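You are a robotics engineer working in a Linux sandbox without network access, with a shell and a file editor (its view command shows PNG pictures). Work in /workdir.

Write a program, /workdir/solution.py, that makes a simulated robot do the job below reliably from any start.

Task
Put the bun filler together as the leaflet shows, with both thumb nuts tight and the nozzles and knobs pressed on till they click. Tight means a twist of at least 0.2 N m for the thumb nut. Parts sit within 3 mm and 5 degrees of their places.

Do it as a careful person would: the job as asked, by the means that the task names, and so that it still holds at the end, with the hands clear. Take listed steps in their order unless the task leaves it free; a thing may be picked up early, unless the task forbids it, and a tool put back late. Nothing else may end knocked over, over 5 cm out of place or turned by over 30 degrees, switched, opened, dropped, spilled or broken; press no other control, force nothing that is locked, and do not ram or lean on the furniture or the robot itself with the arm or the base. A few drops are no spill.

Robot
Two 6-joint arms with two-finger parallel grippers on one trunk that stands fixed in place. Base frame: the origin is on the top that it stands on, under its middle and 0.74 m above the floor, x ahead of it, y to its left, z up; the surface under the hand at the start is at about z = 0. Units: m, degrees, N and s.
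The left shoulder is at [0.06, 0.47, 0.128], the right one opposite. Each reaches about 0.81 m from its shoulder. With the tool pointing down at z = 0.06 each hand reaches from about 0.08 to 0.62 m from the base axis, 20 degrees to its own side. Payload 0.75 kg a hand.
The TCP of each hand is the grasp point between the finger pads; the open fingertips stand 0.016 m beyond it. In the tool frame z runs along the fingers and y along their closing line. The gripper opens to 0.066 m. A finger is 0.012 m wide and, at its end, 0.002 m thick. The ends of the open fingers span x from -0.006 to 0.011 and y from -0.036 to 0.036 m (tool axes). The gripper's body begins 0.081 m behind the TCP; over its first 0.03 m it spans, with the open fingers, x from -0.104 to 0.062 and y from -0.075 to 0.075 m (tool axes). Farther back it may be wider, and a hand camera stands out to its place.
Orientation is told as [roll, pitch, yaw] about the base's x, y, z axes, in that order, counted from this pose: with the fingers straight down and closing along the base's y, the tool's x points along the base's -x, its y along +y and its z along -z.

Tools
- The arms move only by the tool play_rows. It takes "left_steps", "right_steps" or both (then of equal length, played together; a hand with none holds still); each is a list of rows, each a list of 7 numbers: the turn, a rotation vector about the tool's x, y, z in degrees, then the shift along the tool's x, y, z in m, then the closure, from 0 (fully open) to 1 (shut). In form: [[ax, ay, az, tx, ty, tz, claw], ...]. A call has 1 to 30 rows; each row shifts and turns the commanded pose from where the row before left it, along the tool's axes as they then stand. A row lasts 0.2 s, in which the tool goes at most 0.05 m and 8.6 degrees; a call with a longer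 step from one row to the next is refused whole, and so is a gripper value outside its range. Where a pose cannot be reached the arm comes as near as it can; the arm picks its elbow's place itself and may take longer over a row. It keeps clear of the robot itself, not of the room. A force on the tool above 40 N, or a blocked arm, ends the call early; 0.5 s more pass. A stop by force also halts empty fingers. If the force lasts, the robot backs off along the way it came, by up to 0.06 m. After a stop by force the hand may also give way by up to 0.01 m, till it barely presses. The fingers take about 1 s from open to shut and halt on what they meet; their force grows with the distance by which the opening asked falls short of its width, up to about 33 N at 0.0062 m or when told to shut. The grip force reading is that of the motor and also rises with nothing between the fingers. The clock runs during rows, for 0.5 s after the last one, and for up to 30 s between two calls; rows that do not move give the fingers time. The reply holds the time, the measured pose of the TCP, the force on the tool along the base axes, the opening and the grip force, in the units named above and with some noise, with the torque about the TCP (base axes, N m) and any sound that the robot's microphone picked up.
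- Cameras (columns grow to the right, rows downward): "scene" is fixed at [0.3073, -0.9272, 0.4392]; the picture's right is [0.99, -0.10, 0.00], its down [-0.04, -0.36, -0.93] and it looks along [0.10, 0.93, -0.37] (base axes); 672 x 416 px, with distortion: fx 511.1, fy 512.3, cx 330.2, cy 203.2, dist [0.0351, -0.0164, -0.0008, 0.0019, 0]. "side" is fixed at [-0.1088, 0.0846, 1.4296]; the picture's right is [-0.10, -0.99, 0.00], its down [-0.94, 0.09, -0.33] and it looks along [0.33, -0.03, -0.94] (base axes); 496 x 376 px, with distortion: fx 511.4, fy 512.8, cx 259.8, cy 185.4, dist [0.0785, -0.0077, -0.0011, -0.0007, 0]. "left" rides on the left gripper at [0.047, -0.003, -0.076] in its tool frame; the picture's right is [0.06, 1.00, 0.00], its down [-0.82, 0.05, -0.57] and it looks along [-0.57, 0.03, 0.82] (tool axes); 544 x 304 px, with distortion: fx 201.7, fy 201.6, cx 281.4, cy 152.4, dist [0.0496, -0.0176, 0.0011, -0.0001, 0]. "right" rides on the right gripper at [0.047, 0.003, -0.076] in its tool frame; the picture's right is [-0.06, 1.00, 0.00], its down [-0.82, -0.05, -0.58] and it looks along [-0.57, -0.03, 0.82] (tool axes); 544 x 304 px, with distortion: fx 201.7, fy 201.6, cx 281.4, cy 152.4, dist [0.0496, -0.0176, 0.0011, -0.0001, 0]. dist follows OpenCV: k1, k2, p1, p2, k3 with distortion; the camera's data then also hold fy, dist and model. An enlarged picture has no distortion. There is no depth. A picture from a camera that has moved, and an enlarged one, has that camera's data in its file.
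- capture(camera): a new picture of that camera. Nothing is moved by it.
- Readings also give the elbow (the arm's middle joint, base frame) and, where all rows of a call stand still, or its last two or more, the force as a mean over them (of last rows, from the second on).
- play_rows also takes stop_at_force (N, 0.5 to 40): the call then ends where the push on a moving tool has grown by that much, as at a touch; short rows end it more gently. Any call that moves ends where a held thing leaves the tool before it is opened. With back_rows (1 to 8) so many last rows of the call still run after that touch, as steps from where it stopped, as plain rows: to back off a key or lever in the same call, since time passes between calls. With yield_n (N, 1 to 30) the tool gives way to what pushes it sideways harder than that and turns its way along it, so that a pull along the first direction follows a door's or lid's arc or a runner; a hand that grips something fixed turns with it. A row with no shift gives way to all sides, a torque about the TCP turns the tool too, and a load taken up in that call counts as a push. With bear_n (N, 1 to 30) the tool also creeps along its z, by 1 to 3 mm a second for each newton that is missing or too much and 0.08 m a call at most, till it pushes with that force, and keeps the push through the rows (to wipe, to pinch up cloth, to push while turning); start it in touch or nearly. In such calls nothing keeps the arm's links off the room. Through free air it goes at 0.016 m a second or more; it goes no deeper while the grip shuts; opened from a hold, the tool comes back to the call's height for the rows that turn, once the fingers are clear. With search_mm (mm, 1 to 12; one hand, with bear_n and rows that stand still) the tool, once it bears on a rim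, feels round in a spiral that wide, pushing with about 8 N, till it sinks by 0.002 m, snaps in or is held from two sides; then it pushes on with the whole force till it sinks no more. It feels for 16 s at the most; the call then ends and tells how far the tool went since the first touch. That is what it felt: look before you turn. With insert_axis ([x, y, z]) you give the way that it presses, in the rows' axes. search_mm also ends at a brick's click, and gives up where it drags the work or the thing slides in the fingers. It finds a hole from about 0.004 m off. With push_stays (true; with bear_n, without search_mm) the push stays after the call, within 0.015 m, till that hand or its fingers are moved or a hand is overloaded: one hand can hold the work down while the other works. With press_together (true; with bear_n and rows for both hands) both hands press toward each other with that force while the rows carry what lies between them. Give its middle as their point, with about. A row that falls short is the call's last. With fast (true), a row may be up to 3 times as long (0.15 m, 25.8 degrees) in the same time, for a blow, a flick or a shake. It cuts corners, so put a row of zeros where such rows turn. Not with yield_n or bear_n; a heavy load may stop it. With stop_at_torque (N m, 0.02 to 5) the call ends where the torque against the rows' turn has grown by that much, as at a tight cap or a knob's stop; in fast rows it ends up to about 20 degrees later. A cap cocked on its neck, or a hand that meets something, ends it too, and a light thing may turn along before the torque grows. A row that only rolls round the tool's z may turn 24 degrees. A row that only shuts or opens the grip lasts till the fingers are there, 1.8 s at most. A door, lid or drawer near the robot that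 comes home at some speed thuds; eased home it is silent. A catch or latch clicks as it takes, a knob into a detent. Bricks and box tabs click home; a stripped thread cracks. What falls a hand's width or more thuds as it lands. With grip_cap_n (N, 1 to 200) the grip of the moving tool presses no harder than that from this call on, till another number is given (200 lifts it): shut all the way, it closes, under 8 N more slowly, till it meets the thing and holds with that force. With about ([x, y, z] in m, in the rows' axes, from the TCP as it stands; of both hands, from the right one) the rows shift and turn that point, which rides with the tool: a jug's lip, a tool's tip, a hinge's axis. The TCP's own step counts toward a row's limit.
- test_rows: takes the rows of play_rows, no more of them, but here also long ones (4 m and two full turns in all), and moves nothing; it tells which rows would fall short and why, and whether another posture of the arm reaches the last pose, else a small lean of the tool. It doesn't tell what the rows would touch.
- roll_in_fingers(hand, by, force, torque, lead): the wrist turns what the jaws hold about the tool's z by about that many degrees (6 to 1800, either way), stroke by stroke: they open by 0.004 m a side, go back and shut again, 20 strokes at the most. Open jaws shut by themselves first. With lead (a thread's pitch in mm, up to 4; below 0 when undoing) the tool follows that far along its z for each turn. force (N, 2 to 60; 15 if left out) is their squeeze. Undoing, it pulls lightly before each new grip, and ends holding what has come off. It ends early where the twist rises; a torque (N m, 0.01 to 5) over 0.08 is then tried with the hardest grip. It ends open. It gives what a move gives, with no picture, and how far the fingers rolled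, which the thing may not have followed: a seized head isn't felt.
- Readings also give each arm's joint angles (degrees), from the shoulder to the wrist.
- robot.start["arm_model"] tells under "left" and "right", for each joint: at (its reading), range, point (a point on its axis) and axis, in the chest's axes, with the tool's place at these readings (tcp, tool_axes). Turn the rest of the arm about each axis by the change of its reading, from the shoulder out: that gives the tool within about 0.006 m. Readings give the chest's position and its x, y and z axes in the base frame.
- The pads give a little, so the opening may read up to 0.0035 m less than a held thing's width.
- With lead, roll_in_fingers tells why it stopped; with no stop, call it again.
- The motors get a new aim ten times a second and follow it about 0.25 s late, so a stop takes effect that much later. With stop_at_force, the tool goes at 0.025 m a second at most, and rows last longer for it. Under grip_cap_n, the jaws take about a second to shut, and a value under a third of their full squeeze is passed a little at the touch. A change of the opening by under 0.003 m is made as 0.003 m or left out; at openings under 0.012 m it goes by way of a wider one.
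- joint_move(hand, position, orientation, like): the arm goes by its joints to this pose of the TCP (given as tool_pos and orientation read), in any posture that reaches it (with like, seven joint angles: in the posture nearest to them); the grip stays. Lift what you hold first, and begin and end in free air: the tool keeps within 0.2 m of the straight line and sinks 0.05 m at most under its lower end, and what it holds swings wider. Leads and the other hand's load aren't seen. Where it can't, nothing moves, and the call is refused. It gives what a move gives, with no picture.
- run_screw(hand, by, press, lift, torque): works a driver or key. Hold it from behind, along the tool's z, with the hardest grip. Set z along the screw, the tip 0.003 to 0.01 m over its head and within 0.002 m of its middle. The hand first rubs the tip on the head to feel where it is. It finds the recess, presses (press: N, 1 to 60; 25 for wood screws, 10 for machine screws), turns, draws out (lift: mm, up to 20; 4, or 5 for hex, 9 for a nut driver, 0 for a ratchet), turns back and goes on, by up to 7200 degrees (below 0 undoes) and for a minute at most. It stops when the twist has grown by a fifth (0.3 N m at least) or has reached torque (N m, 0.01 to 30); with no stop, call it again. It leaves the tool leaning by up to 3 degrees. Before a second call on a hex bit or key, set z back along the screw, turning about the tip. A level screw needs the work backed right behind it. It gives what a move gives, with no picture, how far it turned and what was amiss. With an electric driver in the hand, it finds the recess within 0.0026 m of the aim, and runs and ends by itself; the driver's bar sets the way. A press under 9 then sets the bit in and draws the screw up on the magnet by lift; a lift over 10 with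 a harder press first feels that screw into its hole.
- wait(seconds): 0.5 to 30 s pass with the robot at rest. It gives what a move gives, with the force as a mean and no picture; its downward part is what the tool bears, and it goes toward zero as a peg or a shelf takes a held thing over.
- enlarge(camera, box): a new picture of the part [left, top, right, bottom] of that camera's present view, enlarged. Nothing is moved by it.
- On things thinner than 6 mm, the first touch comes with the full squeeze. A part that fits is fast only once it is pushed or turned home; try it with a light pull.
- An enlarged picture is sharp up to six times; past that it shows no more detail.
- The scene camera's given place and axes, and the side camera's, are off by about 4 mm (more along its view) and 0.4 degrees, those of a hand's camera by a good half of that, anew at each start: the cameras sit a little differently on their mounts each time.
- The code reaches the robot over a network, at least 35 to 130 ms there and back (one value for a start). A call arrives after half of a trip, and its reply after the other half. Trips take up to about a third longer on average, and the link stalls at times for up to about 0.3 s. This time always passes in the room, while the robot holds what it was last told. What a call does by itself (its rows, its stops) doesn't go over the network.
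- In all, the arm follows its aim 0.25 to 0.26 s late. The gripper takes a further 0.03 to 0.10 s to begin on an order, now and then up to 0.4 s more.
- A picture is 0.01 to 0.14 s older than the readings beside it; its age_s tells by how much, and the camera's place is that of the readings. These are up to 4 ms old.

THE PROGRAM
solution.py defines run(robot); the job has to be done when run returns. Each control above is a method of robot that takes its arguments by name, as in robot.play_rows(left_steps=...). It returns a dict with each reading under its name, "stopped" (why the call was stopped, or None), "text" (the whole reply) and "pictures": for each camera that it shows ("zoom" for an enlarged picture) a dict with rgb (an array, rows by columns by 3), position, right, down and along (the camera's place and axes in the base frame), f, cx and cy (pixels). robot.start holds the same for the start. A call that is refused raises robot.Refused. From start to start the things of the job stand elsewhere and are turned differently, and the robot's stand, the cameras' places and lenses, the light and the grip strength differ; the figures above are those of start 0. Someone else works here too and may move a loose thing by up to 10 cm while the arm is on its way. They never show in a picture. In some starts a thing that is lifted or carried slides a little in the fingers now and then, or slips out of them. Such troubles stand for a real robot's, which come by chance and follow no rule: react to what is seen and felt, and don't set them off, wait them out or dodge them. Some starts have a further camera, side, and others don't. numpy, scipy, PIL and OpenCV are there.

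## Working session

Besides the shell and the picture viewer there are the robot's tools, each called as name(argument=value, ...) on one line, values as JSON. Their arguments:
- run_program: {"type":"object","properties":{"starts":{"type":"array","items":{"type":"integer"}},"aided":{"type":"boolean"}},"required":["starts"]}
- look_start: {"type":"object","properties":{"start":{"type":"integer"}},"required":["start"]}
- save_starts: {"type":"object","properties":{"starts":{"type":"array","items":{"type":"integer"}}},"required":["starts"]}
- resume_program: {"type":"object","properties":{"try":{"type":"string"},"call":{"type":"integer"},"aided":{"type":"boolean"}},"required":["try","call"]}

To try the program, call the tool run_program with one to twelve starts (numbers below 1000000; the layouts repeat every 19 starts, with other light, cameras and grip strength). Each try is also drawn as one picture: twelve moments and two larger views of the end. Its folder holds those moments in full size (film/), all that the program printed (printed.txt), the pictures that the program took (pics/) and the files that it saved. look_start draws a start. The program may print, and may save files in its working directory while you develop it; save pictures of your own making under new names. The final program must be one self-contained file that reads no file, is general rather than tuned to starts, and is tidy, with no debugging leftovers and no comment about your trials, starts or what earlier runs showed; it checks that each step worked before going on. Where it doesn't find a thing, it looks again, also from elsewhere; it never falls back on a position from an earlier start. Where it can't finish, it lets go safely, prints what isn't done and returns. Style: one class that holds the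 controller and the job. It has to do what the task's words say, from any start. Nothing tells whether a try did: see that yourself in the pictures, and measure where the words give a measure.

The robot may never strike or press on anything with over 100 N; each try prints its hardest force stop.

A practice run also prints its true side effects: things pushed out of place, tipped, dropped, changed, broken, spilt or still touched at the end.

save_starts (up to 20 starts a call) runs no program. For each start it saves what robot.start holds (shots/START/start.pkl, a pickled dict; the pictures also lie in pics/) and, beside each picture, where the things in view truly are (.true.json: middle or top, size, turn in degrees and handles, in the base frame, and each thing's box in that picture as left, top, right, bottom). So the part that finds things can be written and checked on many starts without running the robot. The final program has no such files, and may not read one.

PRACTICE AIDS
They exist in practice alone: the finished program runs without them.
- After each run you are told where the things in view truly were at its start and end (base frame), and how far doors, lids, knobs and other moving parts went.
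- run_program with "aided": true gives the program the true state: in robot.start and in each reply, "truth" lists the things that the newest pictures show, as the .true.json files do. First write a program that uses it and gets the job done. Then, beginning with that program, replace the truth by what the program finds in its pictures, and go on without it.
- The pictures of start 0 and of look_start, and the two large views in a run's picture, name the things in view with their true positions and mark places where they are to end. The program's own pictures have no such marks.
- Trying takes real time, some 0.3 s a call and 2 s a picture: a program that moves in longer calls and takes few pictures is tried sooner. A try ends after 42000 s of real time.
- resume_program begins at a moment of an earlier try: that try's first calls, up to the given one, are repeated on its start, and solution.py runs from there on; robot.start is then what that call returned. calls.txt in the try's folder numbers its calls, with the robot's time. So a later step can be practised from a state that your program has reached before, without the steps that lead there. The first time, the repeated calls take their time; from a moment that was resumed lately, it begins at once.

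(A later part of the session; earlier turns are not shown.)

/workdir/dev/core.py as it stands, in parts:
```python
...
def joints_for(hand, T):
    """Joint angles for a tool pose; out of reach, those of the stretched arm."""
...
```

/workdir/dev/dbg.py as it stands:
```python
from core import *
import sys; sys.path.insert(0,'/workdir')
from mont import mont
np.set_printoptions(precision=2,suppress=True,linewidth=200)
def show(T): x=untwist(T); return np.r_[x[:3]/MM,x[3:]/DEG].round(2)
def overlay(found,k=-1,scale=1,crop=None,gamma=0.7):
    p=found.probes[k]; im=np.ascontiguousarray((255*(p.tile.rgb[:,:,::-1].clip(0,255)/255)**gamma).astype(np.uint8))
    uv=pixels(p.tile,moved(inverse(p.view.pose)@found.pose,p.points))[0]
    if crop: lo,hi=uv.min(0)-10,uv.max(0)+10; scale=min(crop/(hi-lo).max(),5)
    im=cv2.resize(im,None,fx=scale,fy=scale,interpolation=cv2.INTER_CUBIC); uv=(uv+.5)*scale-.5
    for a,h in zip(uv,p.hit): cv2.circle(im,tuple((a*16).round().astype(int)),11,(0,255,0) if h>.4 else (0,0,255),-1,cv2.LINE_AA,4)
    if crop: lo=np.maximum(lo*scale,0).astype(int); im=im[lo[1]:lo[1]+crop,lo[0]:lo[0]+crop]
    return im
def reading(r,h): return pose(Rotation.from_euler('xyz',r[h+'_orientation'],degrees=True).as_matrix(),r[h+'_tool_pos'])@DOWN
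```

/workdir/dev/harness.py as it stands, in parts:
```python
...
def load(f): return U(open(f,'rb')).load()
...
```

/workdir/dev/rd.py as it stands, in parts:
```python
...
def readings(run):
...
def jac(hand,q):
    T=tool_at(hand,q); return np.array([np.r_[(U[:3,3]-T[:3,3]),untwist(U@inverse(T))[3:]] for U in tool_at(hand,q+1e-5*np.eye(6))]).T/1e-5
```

```bash
cd /workdir; cat dev/harness.py; cat dev/traced_solution.py; cat sm; cat lg; cat tx; cat dev/rd.py; cat dev/ed.py
```

```text
"""Practice harness: logging, overlays, checkpoints."""
import sys,os,pickle,time,copy,traceback
import core
from dbg import *
class Tap:
    def __init__(s,robot): s._r=robot; s.n=0; s.start=robot.start; s.Refused=robot.Refused; s.t=robot.start.get('time_s',0); s.f=open('log.txt','a',buffering=1); s.texts=open('texts.txt','a',buffering=1); s.truth=robot.start.get('truth')
    def __getattr__(s,k):
        fn=getattr(s._r,k)
        def call(**a):
            r=fn(**a); s.n+=1; s.t=r.get('time_s',s.t); s.truth=r.get('truth') or s.truth
            if k!='enlarge':
                s.texts.write(f'--- {s.n} {k} {({x:(y if not x.endswith("steps") else len(y)) for x,y in a.items()})}\n{r["text"]}\n')
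                if r['stopped']: s.log('STOP',r['stopped'][:110])
                x=[l for l in r['text'].split('\n') if l and not l.startswith(('left','right','chest','time','stop'))]
                if x: s.log('TEXT',x,[k for k in r if 'sound' in k or 'heard' in k])
            return r
        return call
    def log(s,*a): s.f.write(f'[{s.n} {s.t:.0f}s] '+' '.join(f'{x:.2f}' if isinstance(x,float) else str(x) for x in a)+'\n')
class P(pickle.Pickler):
    def persistent_id(s,o):
        if isinstance(o,Record) and getattr(o,'name',None) in KINDS and KINDS[o.name] is o: return o.name
class U(pickle.Unpickler):
    def persistent_load(s,n): return KINDS[n]
def dump(o,f): P(open(f,'wb')).dump(o)
def load(f): return U(open(f,'rb')).load()
def checkpoint(job,name):
    st={k:v for k,v in vars(job).items() if k not in('robot',) and not callable(v)}
    dump(dict(st=st,n=job.robot.n,pics=job.robot.start['pictures'],t=job.robot.t),f'ck_{name}.pkl'); job.robot.log('checkpoint',name)
def restore(cls,tap,path,back=0):
    d=load(path); job=cls.__new__(cls); vars(job).update(oriented=True,seat_empty=True); vars(job).update(d['st']); job.robot=tap; job.reply=d['st'].get('reply',tap.start); tap.start=dict(tap.start,pictures=d['pics']); tap.n=d['n']-back; return job
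def snap(job,name,im):
    os.makedirs('dbg',exist_ok=True); cv2.imwrite(f'dbg/{job.robot.n:04d}_{name}.jpg',im,[cv2.IMWRITE_JPEG_QUALITY,88])
def slim(view):
    return Record(camera=view.camera,pose=view.pose,fingers=[T for _,T in view.bodies],pics=[t.pic for t in view.tiles])
def fat(v):
    return Record(camera=v.camera,pose=v.pose,bodies=[([FINGER],T) for T in v.fingers],tiles=[_tile_of(dict(p,rgb=cv2.imread(p['rgb'])[:,:,::-1]) if isinstance(p['rgb'],str) else p) for p in v.pics])
_tile=core.tile_of
def _tile_of(p,w=None):
    w=p['white'] if w is None else w; t=_tile(p,w); t.pic=dict(p,white=w); return t
core.tile_of=_tile_of
import functools,inspect
class Traced(BunFillerAssembler):
    """Logs what the job does."""
    snaps=True
    def log(s,*a): s.robot.log(*a)
    def trace(s):
        s.__dict__.setdefault('moves',[]); s.__dict__.setdefault('views',[]); f0=core.__dict__.setdefault('_fit0',core.fit); s0=core.__dict__.setdefault('_seek0',core.seek); depth=[0]
        def note(f,guess,tag,view,shapes,a,k):
            fr=sys._getframe(2); who=fr.f_code.co_name
            if who=='examine': who=fr.f_back.f_code.co_name
            if who not in SNAP: return
            s.log('    ',who,tag,f'q{f.quality:.2f} e{f.extent:.0f}',show(inverse(guess)@f.pose).round(1))
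            if s.snaps and f.probes: snap(s,who+'_'+tag,overlay(f))
        def fit(view,shapes,guess,*a,**k):
            f=f0(view,shapes,guess,*a,**k)
            if not depth[0]: note(f,guess,'fit',view,shapes,a,k)
            return f
        def seek(view,shapes,guess,*a,**k):
            depth[0]+=1
            try: f=s0(view,shapes,guess,*a,**k)
            finally: depth[0]-=1
            note(f,guess,'seek',view,shapes,a,k); return f
        core.fit,core.seek=fit,seek
        def pr(*a):
            s.log('PRINT',*a); print(*a)
        core.print=pr
    def drive(s,hand,path,speed=1.0,free=True,**o):
        a=s.arms[hand]; r=dict(h=hand,q0=s.joints(hand),goal=np.array(path[-1]),d0=a.direction.copy(),drift=a.drift.copy(),droop=a.droop[1],free=free,t0=s.robot.t,tip=s.tip(hand),held=a.held.kind.name if a.held else None,off=a.offset.copy())
        ok=super().drive(hand,path,speed,free,**o)
        r.update(q=s.joints(hand),d=a.direction.copy(),cmd=a.command.copy(),t=s.robot.t,ok=ok); s.moves.append(r); return ok
    def where(s,hand,seat): return (show(inverse(seat)@s.held_pose(hand))[:3].round(1) if s.arms[hand].held else None),'F',s.reply[hand+'_force']
    def settle(s,hand,target,*a,**k):
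        n=s.robot.n; ok=super().settle(hand,target,*a,**k); s.log('   settle',ok,s.robot.n-n,((s.tool(hand)-target)[:3]@np.r_[s.tip(hand),1]/MM).round(1)); return ok
    def sink(s,hand,seat,*a,**k):
        s._seat=seat; ok=super().sink(hand,seat,*a,**k); s.log('  SINK',ok,*s.where(hand,seat)); return ok
    def stir(s,hand,*a,**k):
        s.log('   stir from',*s.where(hand,s._seat)); return super().stir(hand,*a,**k)
    def bear(s,hand,target,force):
        super().bear(hand,target,force); s.log('   bear',force,((s.tool(hand)-target)[:3]@np.r_[s.tip(hand),1]/MM).round(1),*s.where(hand,s._seat),s.opening(hand)/MM)
    def press(s,hand,target,force):
        s._pt=target; s._pl=[]
        try: super().press(hand,target,force)
        finally: s._pt=None
        s.log('  PRESS',force,s.clicked,' '.join(s._pl))
    def follow(s,hand,postures,push=0,**o):
        ok=super().follow(hand,postures,push,**o)
        if getattr(s,'_pt',None) is not None: s._pl.append('%.0f:%.1f,%.1f,%.1f/%.0f'%(push,*(s.miss(hand,s._pt)/MM),s.reply[hand+'_force'][2]))
        return ok
    def insert(s,hand,step):
        if step.finish!='set': checkpoint(s,'pre%d'%[x is step for x in STEPS].index(True))
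        return super().insert(hand,step)
    def plan(s,thing,step):
        t=time.process_time(); m=super().plan(thing,step); tl=lambda T:int(round(np.arctan2(-T[2,0],-T[2,2])/DEG))
        s.log('PLAN',thing.kind.name,(thing.pose[:3,3]/MM).round(),None if m is None else f'{m.hand} {tl(m.take)}/{tl(m.put)} cost {m.cost:.1f} to {"seat" if m.place is None else (m.place[:3,3]/MM).round()}',f'{time.process_time()-t:.0f}s'); return m
    def measure_hold(s,hand,view=None):
        super().measure_hold(hand,view); a=s.arms[hand]
        s.log('   hold',(a.hold@lift(a.held.kind.grip))[:3,3].round(4)/MM,'axis',(np.arcsin(a.hold[:2,2])/DEG).round(1),'w',s.opening(hand)/MM)
    def spot(s,view):
        s.views.append(dict(view=slim(view),known=list(s.things),close=[],base=s.base,leaflet=s.leaflet)); t=time.process_time(); n=len(s.things); super().spot(view)
        s.log('SPOT',view.camera,(view.pose[:3,3]/MM).round(),f'{time.process_time()-t:.0f}s',len(s.views[-1]['close']),'looks',[x.kind.name for x in s.things[n:]])
        snap(s,'wide',view.tiles[0].pic['rgb'][:,:,::-1])
    def identify(s,camera,rivals):
        s._ex=[]; rivals=list(rivals); n=len(s.things); ex=s.examine
        def examine(view,kind,T,*a):
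            f=ex(view,kind,T,*a); s._ex.append((view,kind,T,f)); return f
        s.examine=examine
        try: super().identify(camera,rivals)
        finally: del s.examine
        ok=len(s.things)>n
        s.views[-1]['close'].append(dict(view=slim(s._ex[0][0]),rivals=rivals,ok=ok,res=[(k.name,T,f.quality,f.extent,f.pose) for v,k,T,f in s._ex]))
        v,k,T,f=max(s._ex,key=lambda e:e[3].quality); s._ex=None
        if f.probes:
            im=overlay(f); cv2.putText(im,f'{ok} {k.name} {T[2,2]:.1f} q{f.quality:.2f} s{max(g.score for g in rivals):.2f}',(5,25),0,.8,(0,255,255),2); snap(s,'id',im)
    def placement(s,hand,thing,step):
        e=super().placement(hand,thing,step); s.log('PLACED',thing.kind.name,show(e).round(1),'clicked',s.clicked,s.truth(s.base@step.seat@lift(thing.kind.height/2))); return e
    def truth(s,T):
        try:
            tr=s.robot.truth
            if not tr: return ''
            if isinstance(tr,dict): tr=tr['things']
            b=min(tr,key=lambda t:length(np.array(t['centre'])-T[:3,3]))
            return f"truth {b['name']} {((np.array(b['centre'])-T[:3,3])/MM).round()} tilt {b.get('tilt')}" if length(np.array(b['centre'])-T[:3,3])<.03 else ''
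        except Exception as e: return repr(e)+str(s.robot.truth)[:200]
    def rolling_grasp(s,*a):
        t=time.process_time(); h,T,st=r=super().rolling_grasp(*a); s._home=T
        s.log('STROKES',h+'%.0f'%(st/DEG),'tilt%.0f,%.0f/e%.0f'%(T[2,0]/DEG,T[2,1]/DEG,joints_for(h,T)[2]/DEG),'%.0fs'%(time.process_time()-t)); return r
    def wrist_torque(s,hand):
        t=super().wrist_torque(hand); q=s.joints(hand)[5]
        if s.opening(hand)<.031: s._w=t,q,(((s.tool(hand)-s._home)@lift(.012))[:3,3]/MM).round(1)
        else:
            s._k+=1
            if s._k%6==1 or t-s._w[0]>.1: s.log('   turn',s._k,s._w[2],'twist',float(t-s._w[0]),'windup',float((q-s._w[1])/DEG))
        return t
    def tighten(s,*a):
        s._k=0; ok=super().tighten(*a); s.log('SCREWED',ok,s._k); return ok
    def pick_up(s,m):
        s.log('PICK',m.thing.kind.name,m.hand,(m.thing.pose[:3,3]/MM).round(),'cost',float(m.cost),'slant',float(m.take[2,1]/DEG),'lean',float(np.arctan2(-m.take[2,0],-m.take[2,2])/DEG)); super().pick_up(m)
    def set_aside(s,h):
        super().set_aside(h); s.log('ASIDE',(s.arms[h].move.place[:3,3]/MM).round())
    def search(s,*a,**k):
        super().search(*a,**k); s.log('MISSING',[k.name for k in s.missing()])
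    def carry_out(s,step):
        i=[x is step for x in STEPS].index(True); s.log('STEP',i,step.kind.name); s._seat=s.base@step.seat; super().carry_out(step); checkpoint(s,i)
    def go(s,first=None,last=len(STEPS)):
        s.trace()
        try:
            if first is None:
                if not s.persist(s.get_bearings): return
                s.log('base',show(s.base),'leaflet',None if s.leaflet is None else show(s.leaflet)); checkpoint(s,'bearings')
            if first in (None,'search'):
                if not s.persist(s.search): return
                for t in s.things: s.log('  thing',t.kind.name,(middle_of(t.kind,t.pose)/MM).round(),t.pose[:3,2].round(2),s.truth(t.pose@lift(t.kind.height/2)))
                s.log('leaflet',show(s.leaflet)); checkpoint(s,'search'); first='room'
            if first=='room':
                s.persist(s.make_room); checkpoint(s,'room'); first=0
            for i in range(first,last):
                if not s.persist(s.carry_out,STEPS[i]): s.log('FAILED',i); print('FAILED',i); break
            else: s.log('DONE',last)
            s.persist(s.park)
        except Exception: s.log(traceback.format_exc()); print(traceback.format_exc())
        checkpoint(s,'end')
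def again(robot,run,name,first,last=len(STEPS),cls=Traced):
    import glob
    restore(cls,Tap(robot),glob.glob(f'/workdir/runs/{run}*/ck_{name}.pkl')[0]).go(first,last)
SNAP=('locate','measure_hold','measure_seat','measure_filler','placement')
import sys; sys.path.insert(0,'/workdir/dev')
from harness import *
def run(robot): Traced(Tap(robot)).go()
#!/bin/bash
# sm RUN START : compact summary of a traced run
./lg $1 $2 | awk '
/STEP/{t=$2; sub(/\]/,"",t); printf "\n%s %s %s:", t, $4, $5}
/PLAN/{p=$0; sub(/.*\] /,"",p); sub(/ [0-9]+s$/,"",p)}
/ locate /{if(lp!=p){x=p; sub(/ cost/,"",x); sub(/ to seat/,"",x); printf " <%s>", x; lp=p}}
/SINK False/{printf " stuck%s", $7}
/ bear /{b++}
/PRESS/{printf " press(%s,%s)", $4, $5}
/settle False/{printf " ~"}
/STROKES/{printf " strokes%s%s",$4,$5}
/SCREWED/{printf " screwed(%s,%s)", $4, $5}
/STOP/{ if ($0 ~ /torque/) printf " T"; else {x=$0; sub(/.*\): /,"",x); printf " STOP[%s]", substr(x,1,40)}}
/heard/{x=$0; sub(/.*heard: /,"",x); sub(/'"'"'.*/,"",x); printf " *%s*", x}
/PLACED/{x=$0; sub(/.*PLACED [a-z ]*/,"",x); sub(/clicked (True|False)/,"",x); sub(/truth [a-z ]*/,"",x); printf " =%s", x}
/PRINT/{x=$0; sub(/.*PRINT /,"",x); printf " !!%s", x}
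/MISSING/{printf " %s %s", $2, substr($0,index($0,"MISSING"))}
/ base /{print}
/DONE|FAILED|Error/{printf "\n%s", $0}
END{print ""}'
#!/bin/bash
# lg RUN [START]
d=$(ls -d /workdir/runs/$1_start${2:-*} | head -1); cat $d/log.txt | tr -s ' ' | sed 's/\[ /[/g; s/ \]/]/g'
#!/bin/bash
# tx RUN START FROM TO HAND : compact readings
d=$(ls -d /workdir/runs/$1_start$2 | head -1)
awk -v a=$3 -v b=$4 -v h=$5 '/^--- /{n=$2; p=(n>=a&&n<=b); if(p){s=$0; sub(/play_rows /,"",s); gsub(/['"'"'{}]|_steps/,"",s); printf "\n%s",s}; next} p&&$0~"^"h"_(tool_pos|force|torque|gripper_width|gripper_force|joint angles)"{s=$0; sub(/^[a-z]*_/,"",s); sub(/^[a-z_ ]*: /,"",s); gsub(/ /,"",s); printf " %s",s} p&&/^stopped|^heard|out of reach/{printf " !%s",substr($0,1,70)} END{print ""}' $d/texts.txt
from harness import *
import re
def readings(run):
    out={}
    for blk in open(f'/workdir/runs/{run}/texts.txt').read().split('--- ')[1:]:
        n=int(blk.split()[0]); r={}
        for l in blk.split('\n')[1:]:
            m=re.match(r'([a-z_ ]+): (\[.*\]|[-0-9.]+)$',l)
            if m: r[m[1]]=eval(m[2])
        out[n]=r
    return out
def jac(hand,q):
    T=tool_at(hand,q); return np.array([np.r_[(U[:3,3]-T[:3,3]),untwist(U@inverse(T))[3:]] for U in tool_at(hand,q+1e-5*np.eye(6))]).T/1e-5
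def sub(p,a,b,n=1):
    p='/workdir/src/'+[f for f in __import__('os').listdir('/workdir/src') if f.startswith(p+'_')][0] if len(p)==1 else p
    s=open(p).read(); assert s.count(a)>=1,(p,a); assert n!=1 or s.count(a)==1,(p,a,s.count(a)); open(p,'w').write(s.replace(a,b))
```

```bash
cd /workdir; cat dev/t49.py; cat dev/t48.py; ./lg 042 40 | sed -n '/STEP 16/,$p' | head -120
```

```text
from rd import *
R=readings('042_start40')
for hand,ck,ns,pushes in (('left','pre17',range(1104,1112),[0,*np.linspace(6,28,9)]),('right','pre16',range(1055,1060),[0,*np.linspace(6,28,9)])):
    arm=load(f'/workdir/runs/042_start40/ck_{ck}.pkl')['st']['arms'][hand]; print(hand,'offset',arm.offset/DEG)
    for n,p in zip(ns,pushes):
        r=R[n]; q=joints_for(hand,reading(r,hand)); tau=jac(hand,q).T@np.r_[r[hand+'_force'],r[hand+'_torque']]
        if not p: q0=q; give=joint_give(hand,q+arm.offset,arm.hold[:3,3]); T0=tool_at(hand,q+arm.offset); print('give',give/DEG)
        T=tool_at(hand,q+arm.offset)
        print(n,'%.0f'%p,'dq',(q-q0)/DEG,'defl',tau/JOINT_STIFFNESS/DEG,'grip',((T-T0)@GRIP)[:3,3]/MM,'rot',untwist(T@inverse(T0))[3:]/DEG)
from harness import *
d=load('/workdir/runs/042_start40/ck_16.pkl'); s=BunFillerAssembler.__new__(BunFillerAssembler); vars(s).update(d['st']); print(show(s.base),show(s.leaflet))
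for i,drop in ((17,0),(17,1),(16,1)):
    if drop: s.things=[t for t in s.things if not(t.kind.name=='nozzle' and t.state=='seated')]
    step=STEPS[i]; site=s.seat_site(step); th=Record(kind=step.kind); o=[]; pts=hand_points(step.kind.width+.012)
    for side,hand in enumerate(HANDS):
        for turn,lean in zip(*np.nonzero(np.isfinite(site.costs[side]))):
            tools=site.ways@site.tools[turn,lean]; q=joints_for(hand,tools)
            o.append((round(float(s.clearance(hand,q,pts,[th]).min()/MM),1),hand[0],int(turn*15),int(lean*5-175),round(float(site.costs[side,turn,lean]),1),round(q[0,2]/DEG)))
    print(i,drop,sorted([x for x in o if x[0]>-8],key=lambda x:x[4])[:14])
[1006 1345s] STEP 16 nozzle
[1006 1345s] PLAN nozzle [327. -329. 17.] right 0/0 cost 23.2 to [305. -184. 18.] 1s
[1006 1345s] PLAN nozzle [155. -292. 17.] right 5/5 cost 23.2 to [284. 17. 18.] 1s
[1006 1345s] PICK nozzle right [327. -329. 17.] cost 23.18 slant 0.00 lean 0.00
[1009 1352s] locate seek q0.79 e128 [-1.1 -0.2 -2.7 -0.1 -0.3 0.]
[1010 1354s] settle True 1 [0.6 1.6 2.5]
[1011 1354s] locate seek q0.76 e129 [-0.4 0. -0. 0.1 -0.2 -0.]
[1012 1356s] settle True 1 [0.6 0.1 0.6]
[1015 1358s] measure_hold fit q0.72 e109 [0.1 0.2 0.1 -0.2 -0.1 0.]
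[1015 1358s] measure_hold seek q0.73 e108 [0.1 0.2 0.1 -0.1 -0.1 0.]
[1015 1358s] hold [4. 0.4 12.1] axis [-89.7 0.2] w 7.00
[1017 1362s] measure_hold fit q0.68 e110 [0.2 0. 0. -0.1 -0.1 -0.]
[1017 1362s] measure_hold seek q0.69 e109 [0.2 0. 0. -0.1 -0.1 0.]
[1017 1362s] hold [3.9 0.5 12.2] axis [-89.7 0.3] w 7.00
[1020 1367s] PLAN nozzle [307. -183. 17.] left 50/-40 cost 21.1 to [155. 100. 0.] 1s
[1020 1367s] PLAN nozzle [155. -292. 17.] right 5/5 cost 23.2 to [284. 17. 18.] 0s
[1020 1367s] PICK nozzle left [307. -183. 17.] cost 21.12 slant 0.00 lean 50.00
[1024 1377s] locate seek q0.60 e165 [-0. -1.8 -2.1 0.1 0.3 0.]
[1025 1379s] settle True 1 [0.1 1.5 -2.1]
[1026 1379s] locate seek q0.42 e155 [-0.6 0.3 -0.1 0.9 0.3 0.]
[1027 1381s] settle True 1 [-0.3 1.1 0.5]
[1030 1384s] measure_hold fit q0.42 e66 [-0.9 -0. -0.2 0. 0.7 0.]
[1030 1384s] measure_hold seek q0.42 e66 [-0.9 0. -0.3 0.5 0.7 0.]
[1030 1384s] hold [1.8 0. 12.5] axis [40.7 0.] w 7.10
[1032 1389s] measure_hold fit q0.32 e62 [0.2 0. -2.3 -0.3 -0.9 -0.]
[1032 1389s] measure_hold seek q0.41 e61 [0.4 -0.3 -3.4 -0.4 -0.6 -0.]
[1032 1389s] hold [-0.4 -0. 15.] axis [40.1 -0.4] w 7.00
[1035 1394s] PLAN nozzle [154. 99. -0.] right 20/20 cost 5.9 to seat 0s
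[1035 1394s] PLAN nozzle [155. -292. 17.] right 5/5 cost 23.2 to [284. 17. 18.] 0s
[1035 1394s] PICK nozzle right [154. 99. -0.] cost 5.87 slant 0.00 lean 20.00
[1039 1404s] locate seek q0.62 e167 [0.6 -0.3 -2.1 -0.1 0.2 -0.]
[1041 1406s] settle True 2 [0.8 -0.9 -0.6]
[1042 1406s] locate seek q0.65 e197 [0.1 -0.1 -0.2 0.1 0.4 -0.]
[1044 1409s] settle True 2 [0.4 -0.5 -1.2]
[1047 1412s] measure_hold fit q0.67 e146 [-0.3 0.1 0.8 0.2 0.6 -0.]
[1047 1412s] measure_hold seek q0.67 e147 [-0.3 0.1 0.8 0.2 0.6 -0.]
[1047 1412s] hold [2.1 -0.2 10.1] axis [-20.1 -0.6] w 7.00
[1047 1412s] checkpoint pre16
[1050 1418s] measure_hold fit q0.72 e292 [0.2 -0.2 0.2 -0.3 -1.1 0.]
[1050 1418s] measure_hold seek q0.72 e291 [0.2 -0.2 0.2 -0.3 -1.1 0.]
[1050 1418s] hold [2.2 0.5 9.8] axis [-20.1 0.5] w 7.00
[1050 1418s] measure_filler seek q0.46 e853 [0.2 -0. 1.4 -0. -0.3 0.4]
[1051 1420s] settle True 1 [1.4 -0.6 0.8]
[1053 1423s] settle True 2 [1.2 0. 1.3]
[1054 1424s] stir from [1.2 -0.5 6.8] F [3.0, 1.7, 6.3]
[1055 1428s] SINK True [0.5 -0.4 4.3] F [6.0, 4.7, 11.0]
[1059 1432s] TEXT ['heard: snap'] ['heard']
[1060 1433s] PRESS 28 True 6:0.6,-0.2,3.8/14 9:0.5,-2.5,2.9/16 12:1.2,-3.9,0.7/21 14:1.3,-4.0,0.7/16 0:0.3,-3.0,0.4/8
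[1066 1439s] measure_filler seek q0.47 e2470 [1.2 -0.4 2. -0.3 0.1 0.1]
[1066 1439s] placement fit q0.60 e376 [0.3 -0. 0.3 0.2 -3.2 0.]
[1066 1439s] placement seek q0.66 e375 [0.5 -0.2 -3.5 -0.6 -4.3 -0.]
[1066 1439s] PLACED nozzle [1.8 0.5 -1.2 0.2 -3.2 0.] clicked True truth outlet valve [-1. -8. -23.] tilt 1
[1066 1439s] checkpoint 16
[1066 1439s] STEP 17 nozzle
[1066 1439s] PLAN nozzle [155. -292. 17.] right 5/5 cost 22.3 to [284. 17. 18.] 0s
[1066 1439s] PICK nozzle right [155. -292. 17.] cost 22.31 slant 0.00 lean 5.00
[1069 1446s] locate seek q0.54 e158 [-0. -0.6 -1.3 -2.2 0.2 -0.]
[1070 1448s] settle True 1 [1. 0.1 1.6]
[1071 1448s] locate seek q0.50 e130 [-0.6 0.5 -0.4 0.2 0.2 0.]
[1072 1450s] settle True 1 [0.4 0.2 0.3]
[1075 1453s] measure_hold fit q0.55 e59 [-0.7 0.3 0.3 -0.1 0.2 -0.]
[1075 1453s] measure_hold seek q0.55 e59 [-0.8 0.3 0.4 -0.1 0.1 -0.]
[1075 1453s] hold [3.5 -0.4 10.8] axis [85. -0.1] w 7.00
[1077 1456s] measure_hold fit q0.30 e62 [-0.1 -0.1 0.1 -0.3 -0.1 -0.]
[1077 1456s] measure_hold seek q0.35 e59 [-0.1 -0.2 0.2 -0.3 -0.2 0.]
[1077 1456s] hold [3.6 -0.5 10.7] axis [84.9 -0.4] w 7.00
[1080 1462s] PLAN nozzle [288. 18. 17.] left -40/50 cost 20.3 to seat 0s
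[1080 1462s] PICK nozzle left [288. 18. 17.] cost 20.32 slant 0.00 lean -40.00
[1084 1472s] locate seek q0.57 e161 [0. 1.1 0.1 -1. -0.2 0.]
[1085 1473s] settle True 1 [-1.4 -0.5 0.4]
[1086 1473s] locate seek q0.52 e187 [-0.2 0.3 0.1 2. -0.2 0.]
[1091 1479s] settle True 5 [-0.4 -0.2 -1.3]
[1094 1482s] measure_hold fit q0.51 e162 [0.3 0.8 -0. 0.7 -0.2 -0.]
[1094 1482s] measure_hold seek q0.51 e162 [0.3 0.8 -0. 0.7 -0.2 -0.]
[1094 1482s] hold [4.4 0.3 11.] axis [-49.8 -0.7] w 7.10
[1094 1482s] checkpoint pre17
[1098 1491s] measure_hold fit q0.51 e326 [2.1 -0.6 -3. -0.4 -2.8 0.]
[1098 1491s] measure_hold seek q0.50 e326 [2.4 -0.5 -3.2 -0.4 -3. 0.]
[1098 1491s] hold [6.9 0.1 12.9] axis [-47. -0.3] w 7.00
[1098 1491s] measure_filler seek q0.37 e792 [-0.8 0.9 -0.1 -0.2 0.2 -0.5]
[1099 1493s] settle True 1 [0.7 -0.9 1.9]
[1102 1497s] settle True 3 [-0.9 -0.3 -2.]
[1103 1498s] stir from [-0.2 -0.6 6.] F [4.4, -1.6, 7.3]
[1104 1501s] SINK True [0.6 -0.4 4.] F [-6.0, 2.4, 2.8]
[1112 1509s] STOP stopped in row 2 (left hand): the force on the tool passed its limit at 44 N (the readings are from after the 
[1113 1510s] PRESS 28 False 6:1.5,5.5,1.5/12 9:1.9,6.9,0.7/16 12:2.6,7.6,0.6/16 14:3.1,8.0,0.6/27 17:3.7,9.8,-1.1/24 20:4.6,12.0,-3.3/29 22:6.0,17.2,-7.0/34 25:5.7,17.4,-6.0/0 0:2.5,13.2,-5.4/-3
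[1119 1516s] measure_filler seek q0.38 e2074 [2.4 0.3 0.5 -0. -0.4 -0.5]
[1119 1516s] placement fit q0.41 e399 [-0.3 -0.4 1.2 0.7 4.7 0.]
[1119 1516s] placement seek q0.51 e371 [-1.3 -0.2 -3. 1.8 6.6 -0.]
[1119 1516s] PLACED nozzle [-3.7 -0.5 -1.6 1.8 6.6 -0.] clicked False truth nozzle [1. -5. 3.] tilt 6
[1124 1526s] measure_filler seek q0.33 e1536 [-1.6 -1.9 -4.1 0.8 -0.9 -0.2]
[1126 1530s] PRINT Setback: the left hand does not get to its place
[1129 1533s] STEP 17 nozzle
[1129 1533s] PLAN nozzle [495. 0. 34.] left 40/40 cost 13.9 to seat 1s
[1129 1533s] PICK nozzle left [495. 0. 34.] cost 13.86 slant 0.00 lean 40.00
[1133 1543s] locate seek q0.27 e74 [1. -0.1 -0.2 -0.2 0. -0.]
[1133 1543s] PRINT Setback: the nozzle is not where it was
[1136 1546s] STEP 17 nozzle
[1140 1550s] measure_filler seek q0.38 e2145 [2.7 1.7 1.1 0. -0.3 -0.2]
[1140 1550s] placement fit q0.43 e397 [-0.4 -0.4 1.3 0.4 4.6 0.]
[1140 1550s] placement seek q0.51 e371 [-1.2 -0.3 -2.8 0.6 6. -0.]
[1140 1550s] PLACED nozzle [-3.5 -0.6 -1. 0.6 6. -0.] clicked False truth nozzle [0. -5. 3.] tilt 6
[1145 1560s] measure_filler seek q0.37 e1428 [-5.6 -4.6 4. 0.1 -0.1 -0.3]
[1146 1562s] STOP stopped in row 4 (left hand): the force on the tool passed its limit at 40 N (the readings are from after the 
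[1146 1562s] PRINT Setback: the left arm has met something on its way
[1149 1566s] STEP 17 nozzle
[1149 1566s] PLAN nozzle [495. 0. 35.] left 40/40 cost 14.4 to seat 1s
[1149 1566s] PICK nozzle left [495. 0. 35.] cost 14.39 slant 0.00 lean 40.00
[1154 1577s] locate seek q0.40 e37 [1.1 3.7 -0.2 -0. 0. -0.]
[1156 1580s] PRINT Setback: the left hand does not get to its place
[1159 1584s] STEP 17 nozzle
[1159 1584s] PLAN nozzle [496. 4. 34.] left 40/40 cost 14.2 to seat 1s
[1159 1584s] PICK nozzle left [496. 4. 34.] cost 14.16 slant 0.00 lean 40.00
[1162 1586s] locate seek q0.31 e53 [-0.2 -0.4 -0.1 0. 0. 0.]
[1165 1591s] settle False 3 [0.1 -0.2 5.2]
[1166 1591s] locate seek q0.26 e145 [-2.1 -2.5 3.5 -0.4 0.5 -0.]
[1166 1591s] PRINT Setback: the nozzle is not where it was
[1169 1594s] STEP 17 nozzle
[1173 1598s] measure_filler seek q0.36 e2166 [4.4 3.2 1. 0.1 -0.3 0.2]
[1173 1598s] placement fit q0.39 e383 [-0.1 -0.4 0.7 -0. 4.8 0.]
```

```bash
cd /workdir; ./tx 042 40 1094 1125 left; cat dev/t47.py; cat dev/t38.py; cat dev/t45.py
```

```text
--- 1095 left: 30 [0.4704,0.0072,0.2593] [-11.8,8.3,-5.4] [0.11,0.1,-0.1] 0.007 33.2 [36.0,36.4,0.0,44.3,44.6,72.2,-64.1]
--- 1096 left: 6 [0.4933,-0.0054,0.1424] [-1.2,1.5,1.9] [0.12,0.04,-0.15] 0.007 32.8 [35.8,43.4,0.0,53.9,49.3,60.7,-77.3]
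--- 1099 left: 3 [0.494,-0.0087,0.1324] [-12.3,9.2,-0.6] [-0.09,-0.09,0.1] 0.007 32.8 [36.7,44.4,0.0,52.8,46.1,60.1,-75.3]
--- 1100 left: 4 [0.4904,-0.008,0.1152] [2.6,-1.8,2.4] [0.14,0.02,-0.09] 0.007 32.8 [36.8,44.6,0.0,55.6,47.3,58.4,-77.8]
--- 1101 left: 2 [0.4924,-0.0095,0.1145] [-12.6,8.8,-0.8] [-0.1,-0.13,0.13] 0.007 33.0 [36.7,45.4,0.0,54.3,47.3,58.9,-77.6]
--- 1102 left: 2 [0.4934,-0.0081,0.1121] [6.7,-5.9,0.5] [0.13,0.08,-0.13] 0.007 32.5 [36.5,45.4,0.0,54.6,47.5,58.7,-77.8]
--- 1103 left: 3 [0.495,-0.0073,0.108] [4.4,-1.6,7.3] [0.19,0.16,-0.23] 0.007 33.0 [36.4,45.5,0.0,55.5,48.4,57.7,-78.7]
--- 1104 left: 13 [0.494,-0.0066,0.106] [-6.0,2.4,2.8] [-0.31,-0.19,0.22] 0.007 32.9 [36.6,44.9,0.0,56.9,48.3,56.6,-79.6]
--- 1105 left: 2 [0.4937,-0.0042,0.1037] [-8.5,4.2,12.1] [-0.43,-0.05,0.21] 0.007 33.1 [36.8,45.1,0.0,56.0,45.5,57.6,-79.0]
--- 1106 left: 2 [0.4933,-0.0038,0.1029] [2.3,-6.7,16.2] [-0.38,0.27,-0.06] 0.007 33.4 [37.0,45.0,0.0,55.9,44.4,57.6,-79.0]
--- 1107 left: 2 [0.4928,-0.0041,0.1028] [-9.4,-1.0,16.2] [-0.58,0.05,0.25] 0.007 32.7 [37.3,45.0,0.0,55.4,42.8,57.8,-78.8]
--- 1108 left: 2 [0.4926,-0.0045,0.1028] [7.2,-13.6,27.3] [-0.44,0.48,-0.11] 0.007 32.9 [37.5,45.1,0.0,55.0,41.9,57.9,-78.5]
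--- 1109 left: 2 [0.4918,-0.0042,0.101] [-9.8,-4.1,24.2] [-0.68,0.13,0.25] 0.0071 33.0 [37.9,45.0,0.0,54.8,40.1,58.0,-78.4]
--- 1110 left: 2 [0.4917,-0.0033,0.0987] [2.3,-12.6,29.1] [-0.49,0.41,-0.04] 0.0073 33.7 [38.1,45.1,0.0,54.7,38.6,58.1,-78.3]
--- 1111 left: 2 [0.4921,0.0,0.0947] [6.1,-16.4,34.0] [-0.48,0.31,0.04] 0.0073 33.9 [38.3,45.1,0.0,54.7,36.6,58.3,-78.2]
--- 1112 left: 2 [0.4915,0.0002,0.0957] [-2.1,2.0,0.3] [0.24,-0.07,-0.01] 0.0073 33.0 [38.3,44.9,0.0,54.8,36.6,58.4,-78.5] !stopped in row 2 (left hand): the force on the tool passed its limit a
--- 1113 left: 4 [0.4964,0.0029,0.0966] [-2.1,6.3,-3.4] [0.69,0.26,-0.39] 0.0075 33.3 [35.9,45.5,0.0,56.4,45.8,58.4,-79.1]
--- 1114 left: 2 [0.4941,-0.0041,0.1009] [-4.0,3.4,-1.8] [0.19,0.09,-0.21] 0.0173 0.1 [36.3,45.5,0.0,56.3,47.6,57.8,-79.1]
--- 1115 left: 5 [0.4946,-0.0042,0.1527] [0.0,-0.3,-4.9] [-0.14,-0.13,0.13] 0.0173 0.0 [36.3,42.5,0.0,52.3,45.3,61.3,-74.2]
--- 1116 left: 6 [0.4927,0.0681,0.2064] [6.9,-5.1,-1.2] [-0.18,-0.11,0.08] 0.0173 0.1 [34.4,34.0,0.0,50.4,27.0,75.0,-60.3]
--- 1117 left: 1 [0.4921,0.0697,0.2077] [0.1,-0.1,-4.2] [-0.05,-0.19,0.09] 0.066 0.1 [34.3,33.6,0.0,50.9,26.8,74.9,-60.2]
--- 1120 left: 1 [0.4924,0.0704,0.209] [2.2,-1.5,-1.5] [-0.01,-0.11,0.08] 0.0138 0.2 [34.2,33.5,0.0,50.8,26.8,75.0,-60.2]
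--- 1121 left: 30 [0.4869,-0.0066,0.1373] [-0.6,2.4,-2.1] [0.08,0.17,-0.03] 0.0138 0.0 [45.5,58.9,0.0,13.2,8.4,88.4,158.6]
--- 1122 left: 1 [0.489,-0.0094,0.1377] [2.3,-1.8,-3.9] [0.17,0.22,-0.08] 0.0138 0.1 [45.6,59.7,0.0,11.9,8.3,88.0,158.7]
--- 1125 left: 3 [0.4883,-0.0105,0.1411] [10.3,-10.7,1.2] [0.13,0.03,0.04] 0.0138 0.1 [45.7,51.7,0.0,27.6,8.7,78.2,157.0]
from harness import *
run=sys.argv[1]; d=load(f'/workdir/runs/{run}/ck_end.pkl'); st=d['st']
for i,v in enumerate(st['views']):
    for c in v['close']:
        name,T,q,e,P=max(c['res'],key=lambda r:r[2])
        if c['ok'] or q>.33: print(i,c['ok'],name,'zz%.2f'%T[2,2],(middle_of(KINDS[name],P)/MM).round(),'q%.2f e%.0f'%(q,e),'s%.2f'%max(g.score for g in c['rivals']))
from t32 import *
NAME={'pump barrel':'barrel','hopper lid':'lid'}
def full(n):
    s=world(n,0); S={}
    for f in glob.glob(f'/workdir/shots/{n}/pics/*.true.json'):
        for t in json.load(open(f))['things']: S[(t['name'],tuple(t['centre']))]=t
    for (name,c),t in S.items():
        k=KINDS.get(NAME.get(name,name))
        if k is None: continue
        st=k.stances[np.abs(k.stances[:,2,2]-np.cos(t['tilt']*DEG)).argmin()]
        s.things.append(Record(kind=k,state='loose',pose=shift(c[0],c[1],0)@spin(Z,t['yaw']*DEG if (not k.turned or t['tilt']) else 0)@st))
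    corners=[moved(T,sh.box) for shapes,T in s.bodies() if shapes is not STANDS for sh in shapes]; s.area=ConvexHull(np.vstack(corners)[:,:2])
    return s
if __name__=='__main__':
  for n in map(int,sys.argv[1:]):
    s=full(n); out=[]; N=len(s.things)
    for th in list(s.things):
        pts=moved(th.pose,th.kind.skin[::len(th.kind.skin)//60+1]); g=s.gaps(pts,[th])
        if g.min()<4*MM: out.append(f'[{th.kind.name} gap {g.min()/MM:.0f}/{np.percentile(g,15)/MM:.0f}]')
    for i,step in enumerate(STEPS):
        loose=[t for t in s.things if t.kind is step.kind and t.state=='loose']
        ms=[m for t in loose for m in [s.plan(t,step)] if m]
        if ms:
            m=min(ms,key=lambda m:m.cost); m.thing.state='seated'; m.thing.pose=step.seat
            out.append(f'{i}:{m.cost:.0f}{"" if m.place is None else "*"}')
        else:
            out.append(f'{i}:{"NONE" if loose else "-"}')
            if loose: s.things=[t for t in s.things if t is not loose[0]]
            s.things.append(Record(kind=step.kind,state='seated',pose=step.seat))
    print(n,N,' '.join(out),flush=True)
from t38 import *
for n in map(int,sys.argv[1:]):
  for dx in (None,.150):
    s=full(n); out=[]
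    if dx:
        if n not in (13,16,17,8): continue
        s.leaflet=shift(s.base[0,3]+dx-s.leaflet[0,3],0,0)@s.leaflet
    t=time.process_time()
    def pick(m): out.append(f'ROOM {m.thing.kind.name} {m.hand[0]} c{m.cost:.0f} sl{m.take[2,1]/DEG:.0f}'); s.arms={m.hand:Record(move=m)}
    def put(m): m.thing.pose=m.place; out.append(f'->{(m.place[:2,3]/MM).round()}')
    s.pick_up=pick; s.put_down=put; s.make_room(); out.append('%.0fs'%(time.process_time()-t))
    for i,step in enumerate(STEPS):
        loose=[t for t in s.things if t.kind is step.kind and t.state=='loose']; t=time.process_time()
        ms=[m for t in loose for m in [s.plan(t,step)] if m]; t=time.process_time()-t
        if ms:
            m=min(ms,key=lambda m:m.cost); off=(inverse(m.thing.pose)@m.take@GRIP)[0,3]; m.thing.state='seated'; m.thing.pose=step.seat
            out.append(f'{i}:{m.cost:.0f}{"" if m.place is None else "*"}'+(f'/sl{m.take[2,1]/DEG:.0f}' if abs(m.take[2,1])>.1 else '')+('/off' if abs(off)>.01 and not step.kind.turned else '')+(f'({t:.0f}s)' if t>8 else ''))
        else:
            if loose: out.append(f'{i}:NONE'); s.things=[t for t in s.things if t is not loose[0]]
            s.things.append(Record(kind=step.kind,state='seated',pose=step.seat))
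    print(n,dx,' '.join(out),flush=True)
```

```bash
cd /workdir; ls runs/042_start40 | head -50; sed -n '1100,1114p' runs/042_start40/calls.txt | cut -c1-400; PYTHONPATH=dev python dev/t49.py
```

```text
calls.txt
ck_0.pkl
ck_1.pkl
ck_10.pkl
ck_11.pkl
ck_12.pkl
ck_13.pkl
ck_14.pkl
ck_15.pkl
ck_16.pkl
ck_2.pkl
ck_3.pkl
ck_4.pkl
ck_5.pkl
ck_6.pkl
ck_7.pkl
ck_8.pkl
ck_9.pkl
ck_bearings.pkl
ck_end.pkl
ck_pre14.pkl
ck_pre15.pkl
ck_pre16.pkl
ck_pre17.pkl
ck_pre7.pkl
ck_pre8.pkl
ck_room.pkl
ck_search.pkl
dbg
film
film.png
log.txt
pics
printed.txt
solution.py
texts.txt
1100 1494.6 s play_rows
1101 1495.6 s play_rows
1102 1496.6 s play_rows
1103 1497.8 s play_rows
1104 1501.0 s play_rows
1105 1502.0 s play_rows
1106 1503.0 s play_rows
1107 1504.0 s play_rows
1108 1505.0 s play_rows
1109 1505.9 s play_rows
1110 1506.9 s play_rows
1111 1507.9 s play_rows
1112 1508.9 s play_rows
1113 1510.3 s play_rows
1114 1511.5 s play_rowsTraceback (most recent call last):
  File "/workdir/dev/t49.py", line 1, in <module>
    from rd import *
  File "/workdir/dev/rd.py", line 1, in <module>
    from harness import *
  File "/workdir/dev/harness.py", line 3, in <module>
    import core
  File "/workdir/dev/core.py", line 10, in <module>
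    import cv2
ModuleNotFoundError: No module named 'cv2'
```

```bash
cd /workdir; echo $PYTHONPATH; python dev/t49.py
```

```text
left offset [ 0.66  0.18 -0.01  1.49  2.44 -2.06]
give [ 0.    0.14  0.09  0.68  0.05 -0.01]
1104 0 dq [0. 0. 0. 0. 0. 0.] defl [-2.13 -0.43 -0.05 -2.99  1.21  0.04] grip [0. 0. 0.] rot [0. 0. 0.]
1105 6 dq [-0.22  0.2  -0.97  2.78  1.03 -0.59] defl [-2.66 -1.67 -0.77 -9.73  1.54 -0.52] grip [ 0.03  3.18 -2.59] rot [ 2.09 -1.13 -1.09]
1106 9 dq [-0.41  0.15 -1.13  3.89  1.12 -0.65] defl [ -2.5   -2.25  -1.83 -16.16  -2.12  -0.79] grip [-0.19  3.85 -3.49] rot [ 2.88 -1.83 -1.5 ]
1107 12 dq [-0.73  0.09 -1.44  5.31  1.16 -0.73] defl [ -6.18  -2.24  -1.28 -16.64   0.97  -1.1 ] grip [-0.39  3.87 -3.74] rot [ 3.8  -2.88 -2.04]
1108 14 dq [-0.94  0.15 -1.84  6.26  1.32 -1.06] defl [ -3.43  -3.78  -3.26 -26.1   -4.87  -1.38] grip [-0.41  3.7  -3.83] rot [ 4.42 -3.38 -2.28]
1109 17 dq [-1.34  0.1  -2.05  8.16  1.36 -1.17] defl [ -8.22  -3.34  -2.13 -23.96   0.02  -1.46] grip [-0.86  4.45 -5.78] rot [ 5.78 -4.61 -2.96]
1110 20 dq [-1.56  0.2  -2.29  9.63  1.53 -1.24] defl [ -5.85  -4.03  -3.25 -27.3   -4.03  -1.33] grip [-0.72  5.74 -8.17] rot [ 6.91 -5.44 -3.5 ]
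1111 22 dq [-1.68  0.25 -2.34 11.53  1.87 -1.32] defl [ -5.57  -4.75  -4.   -30.17  -6.17  -1.27] grip [ -0.1    9.59 -12.24] rot [ 8.55 -6.28 -4.1 ]
right offset [ 0.35  0.13 -0.64  1.73 -1.66 -3.77]
give [ 0.    0.13  0.09 -0.29  0.07 -0.  ]
1055 0 dq [0. 0. 0. 0. 0. 0.] defl [-0.48 -1.46 -1.37  2.94 -3.02 -0.24] grip [0. 0. 0.] rot [0. 0. 0.]
1056 6 dq [ 0.23 -0.   -0.03 -0.73  0.05  0.16] defl [ 0.89 -1.86 -1.37  5.94 -1.77  0.04] grip [-0.18 -0.28 -0.48] rot [-0.56 -0.39  0.15]
1057 9 dq [ 0.33  0.02 -0.06 -1.43  0.38  0.19] defl [ 1.75 -2.11 -1.34  6.95 -0.6  -0.02] grip [-0.38 -1.99 -1.39] rot [-1.3  -0.57  0.37]
1058 12 dq [ 0.44  0.28 -0.25 -2.07  0.54  0.29] defl [ 1.18 -2.64 -1.98  7.66 -2.36  0.14] grip [ 0.13 -2.88 -3.59] rot [-1.93 -0.77  0.48]
1059 14 dq [ 0.62  0.28 -0.31 -2.54  0.57  0.22] defl [ 3.75 -2.11 -1.09  9.73  0.69  0.41] grip [-0.05 -2.73 -3.63] rot [-2.28 -1.12  0.77]
```

```bash
cd /workdir; cat > dev/t50.py <<'E'
from rd import *
for run in ('042_start40','042_start32'):
  R=readings(run); byt={round(r['time_s'],1):r for r in R.values() if 'time_s' in r}
  mv=load(f'/workdir/runs/{run}/ck_end.pkl')['st']['moves']
  for hand in HANDS:
    A=[];B=[]
    for m in mv:
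        r=byt.get(round(m['t'],1))
        if m['h']!=hand or r is None or not m['ok']: continue
        q=joints_for(hand,reading(r,hand)); qc=joints_for(hand,m['cmd'])
        if np.abs(qc-q).max()>.2: continue
        A.append((qc-q)/DEG); B.append(jac(hand,q).T@np.r_[r[hand+'_force'],r[hand+'_torque']])
    A=np.array(A);B=np.array(B); print(run,hand,len(A))
    for j in range(6):
        p=np.polyfit(A[:,j]*DEG,B[:,j],1); print('  j',j+1,'sd lag %.2f'%A[:,j].std(),'sd tau %.2f'%B[:,j].std(),'K %.1f'%-p[0],'r %.2f'%np.corrcoef(A[:,j],B[:,j])[0,1])
E
python dev/t50.py
```

```text
042_start40 left 148
  j 1 sd lag 0.27 sd tau 0.50 K 17.7 r -0.17
  j 2 sd lag 1.53 sd tau 1.95 K 29.3 r -0.40
  j 3 sd lag 1.35 sd tau 2.24 K 15.5 r -0.16
  j 4 sd lag 0.25 sd tau 0.18 K 5.7 r -0.14
  j 5 sd lag 0.73 sd tau 1.52 K -9.1 r 0.08
  j 6 sd lag 0.37 sd tau 0.03 K 0.4 r -0.08
042_start40 right 239
  j 1 sd lag 0.25 sd tau 0.45 K 11.7 r -0.11
  j 2 sd lag 1.21 sd tau 1.98 K 34.9 r -0.37
  j 3 sd lag 1.00 sd tau 2.62 K 40.6 r -0.27
  j 4 sd lag 0.23 sd tau 0.14 K -0.1 r 0.00
  j 5 sd lag 0.56 sd tau 1.73 K -6.7 r 0.04
  j 6 sd lag 0.35 sd tau 0.03 K 0.0 r -0.00
042_start32 left 74
  j 1 sd lag 0.19 sd tau 0.39 K 28.5 r -0.24
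  j 2 sd lag 1.02 sd tau 1.74 K 52.9 r -0.54
  j 3 sd lag 0.55 sd tau 2.20 K 124.4 r -0.54
  j 4 sd lag 0.26 sd tau 0.18 K 5.8 r -0.14
  j 5 sd lag 0.37 sd tau 1.38 K 17.7 r -0.08
  j 6 sd lag 0.27 sd tau 0.03 K 2.2 r -0.29
042_start32 right 287
  j 1 sd lag 0.27 sd tau 0.41 K 21.8 r -0.25
  j 2 sd lag 1.12 sd tau 2.25 K 41.5 r -0.36
  j 3 sd lag 0.65 sd tau 2.87 K 183.9 r -0.73
  j 4 sd lag 0.23 sd tau 0.17 K 3.4 r -0.08
  j 5 sd lag 0.35 sd tau 1.66 K -93.3 r 0.34
  j 6 sd lag 0.32 sd tau 0.03 K 0.7 r -0.14
```

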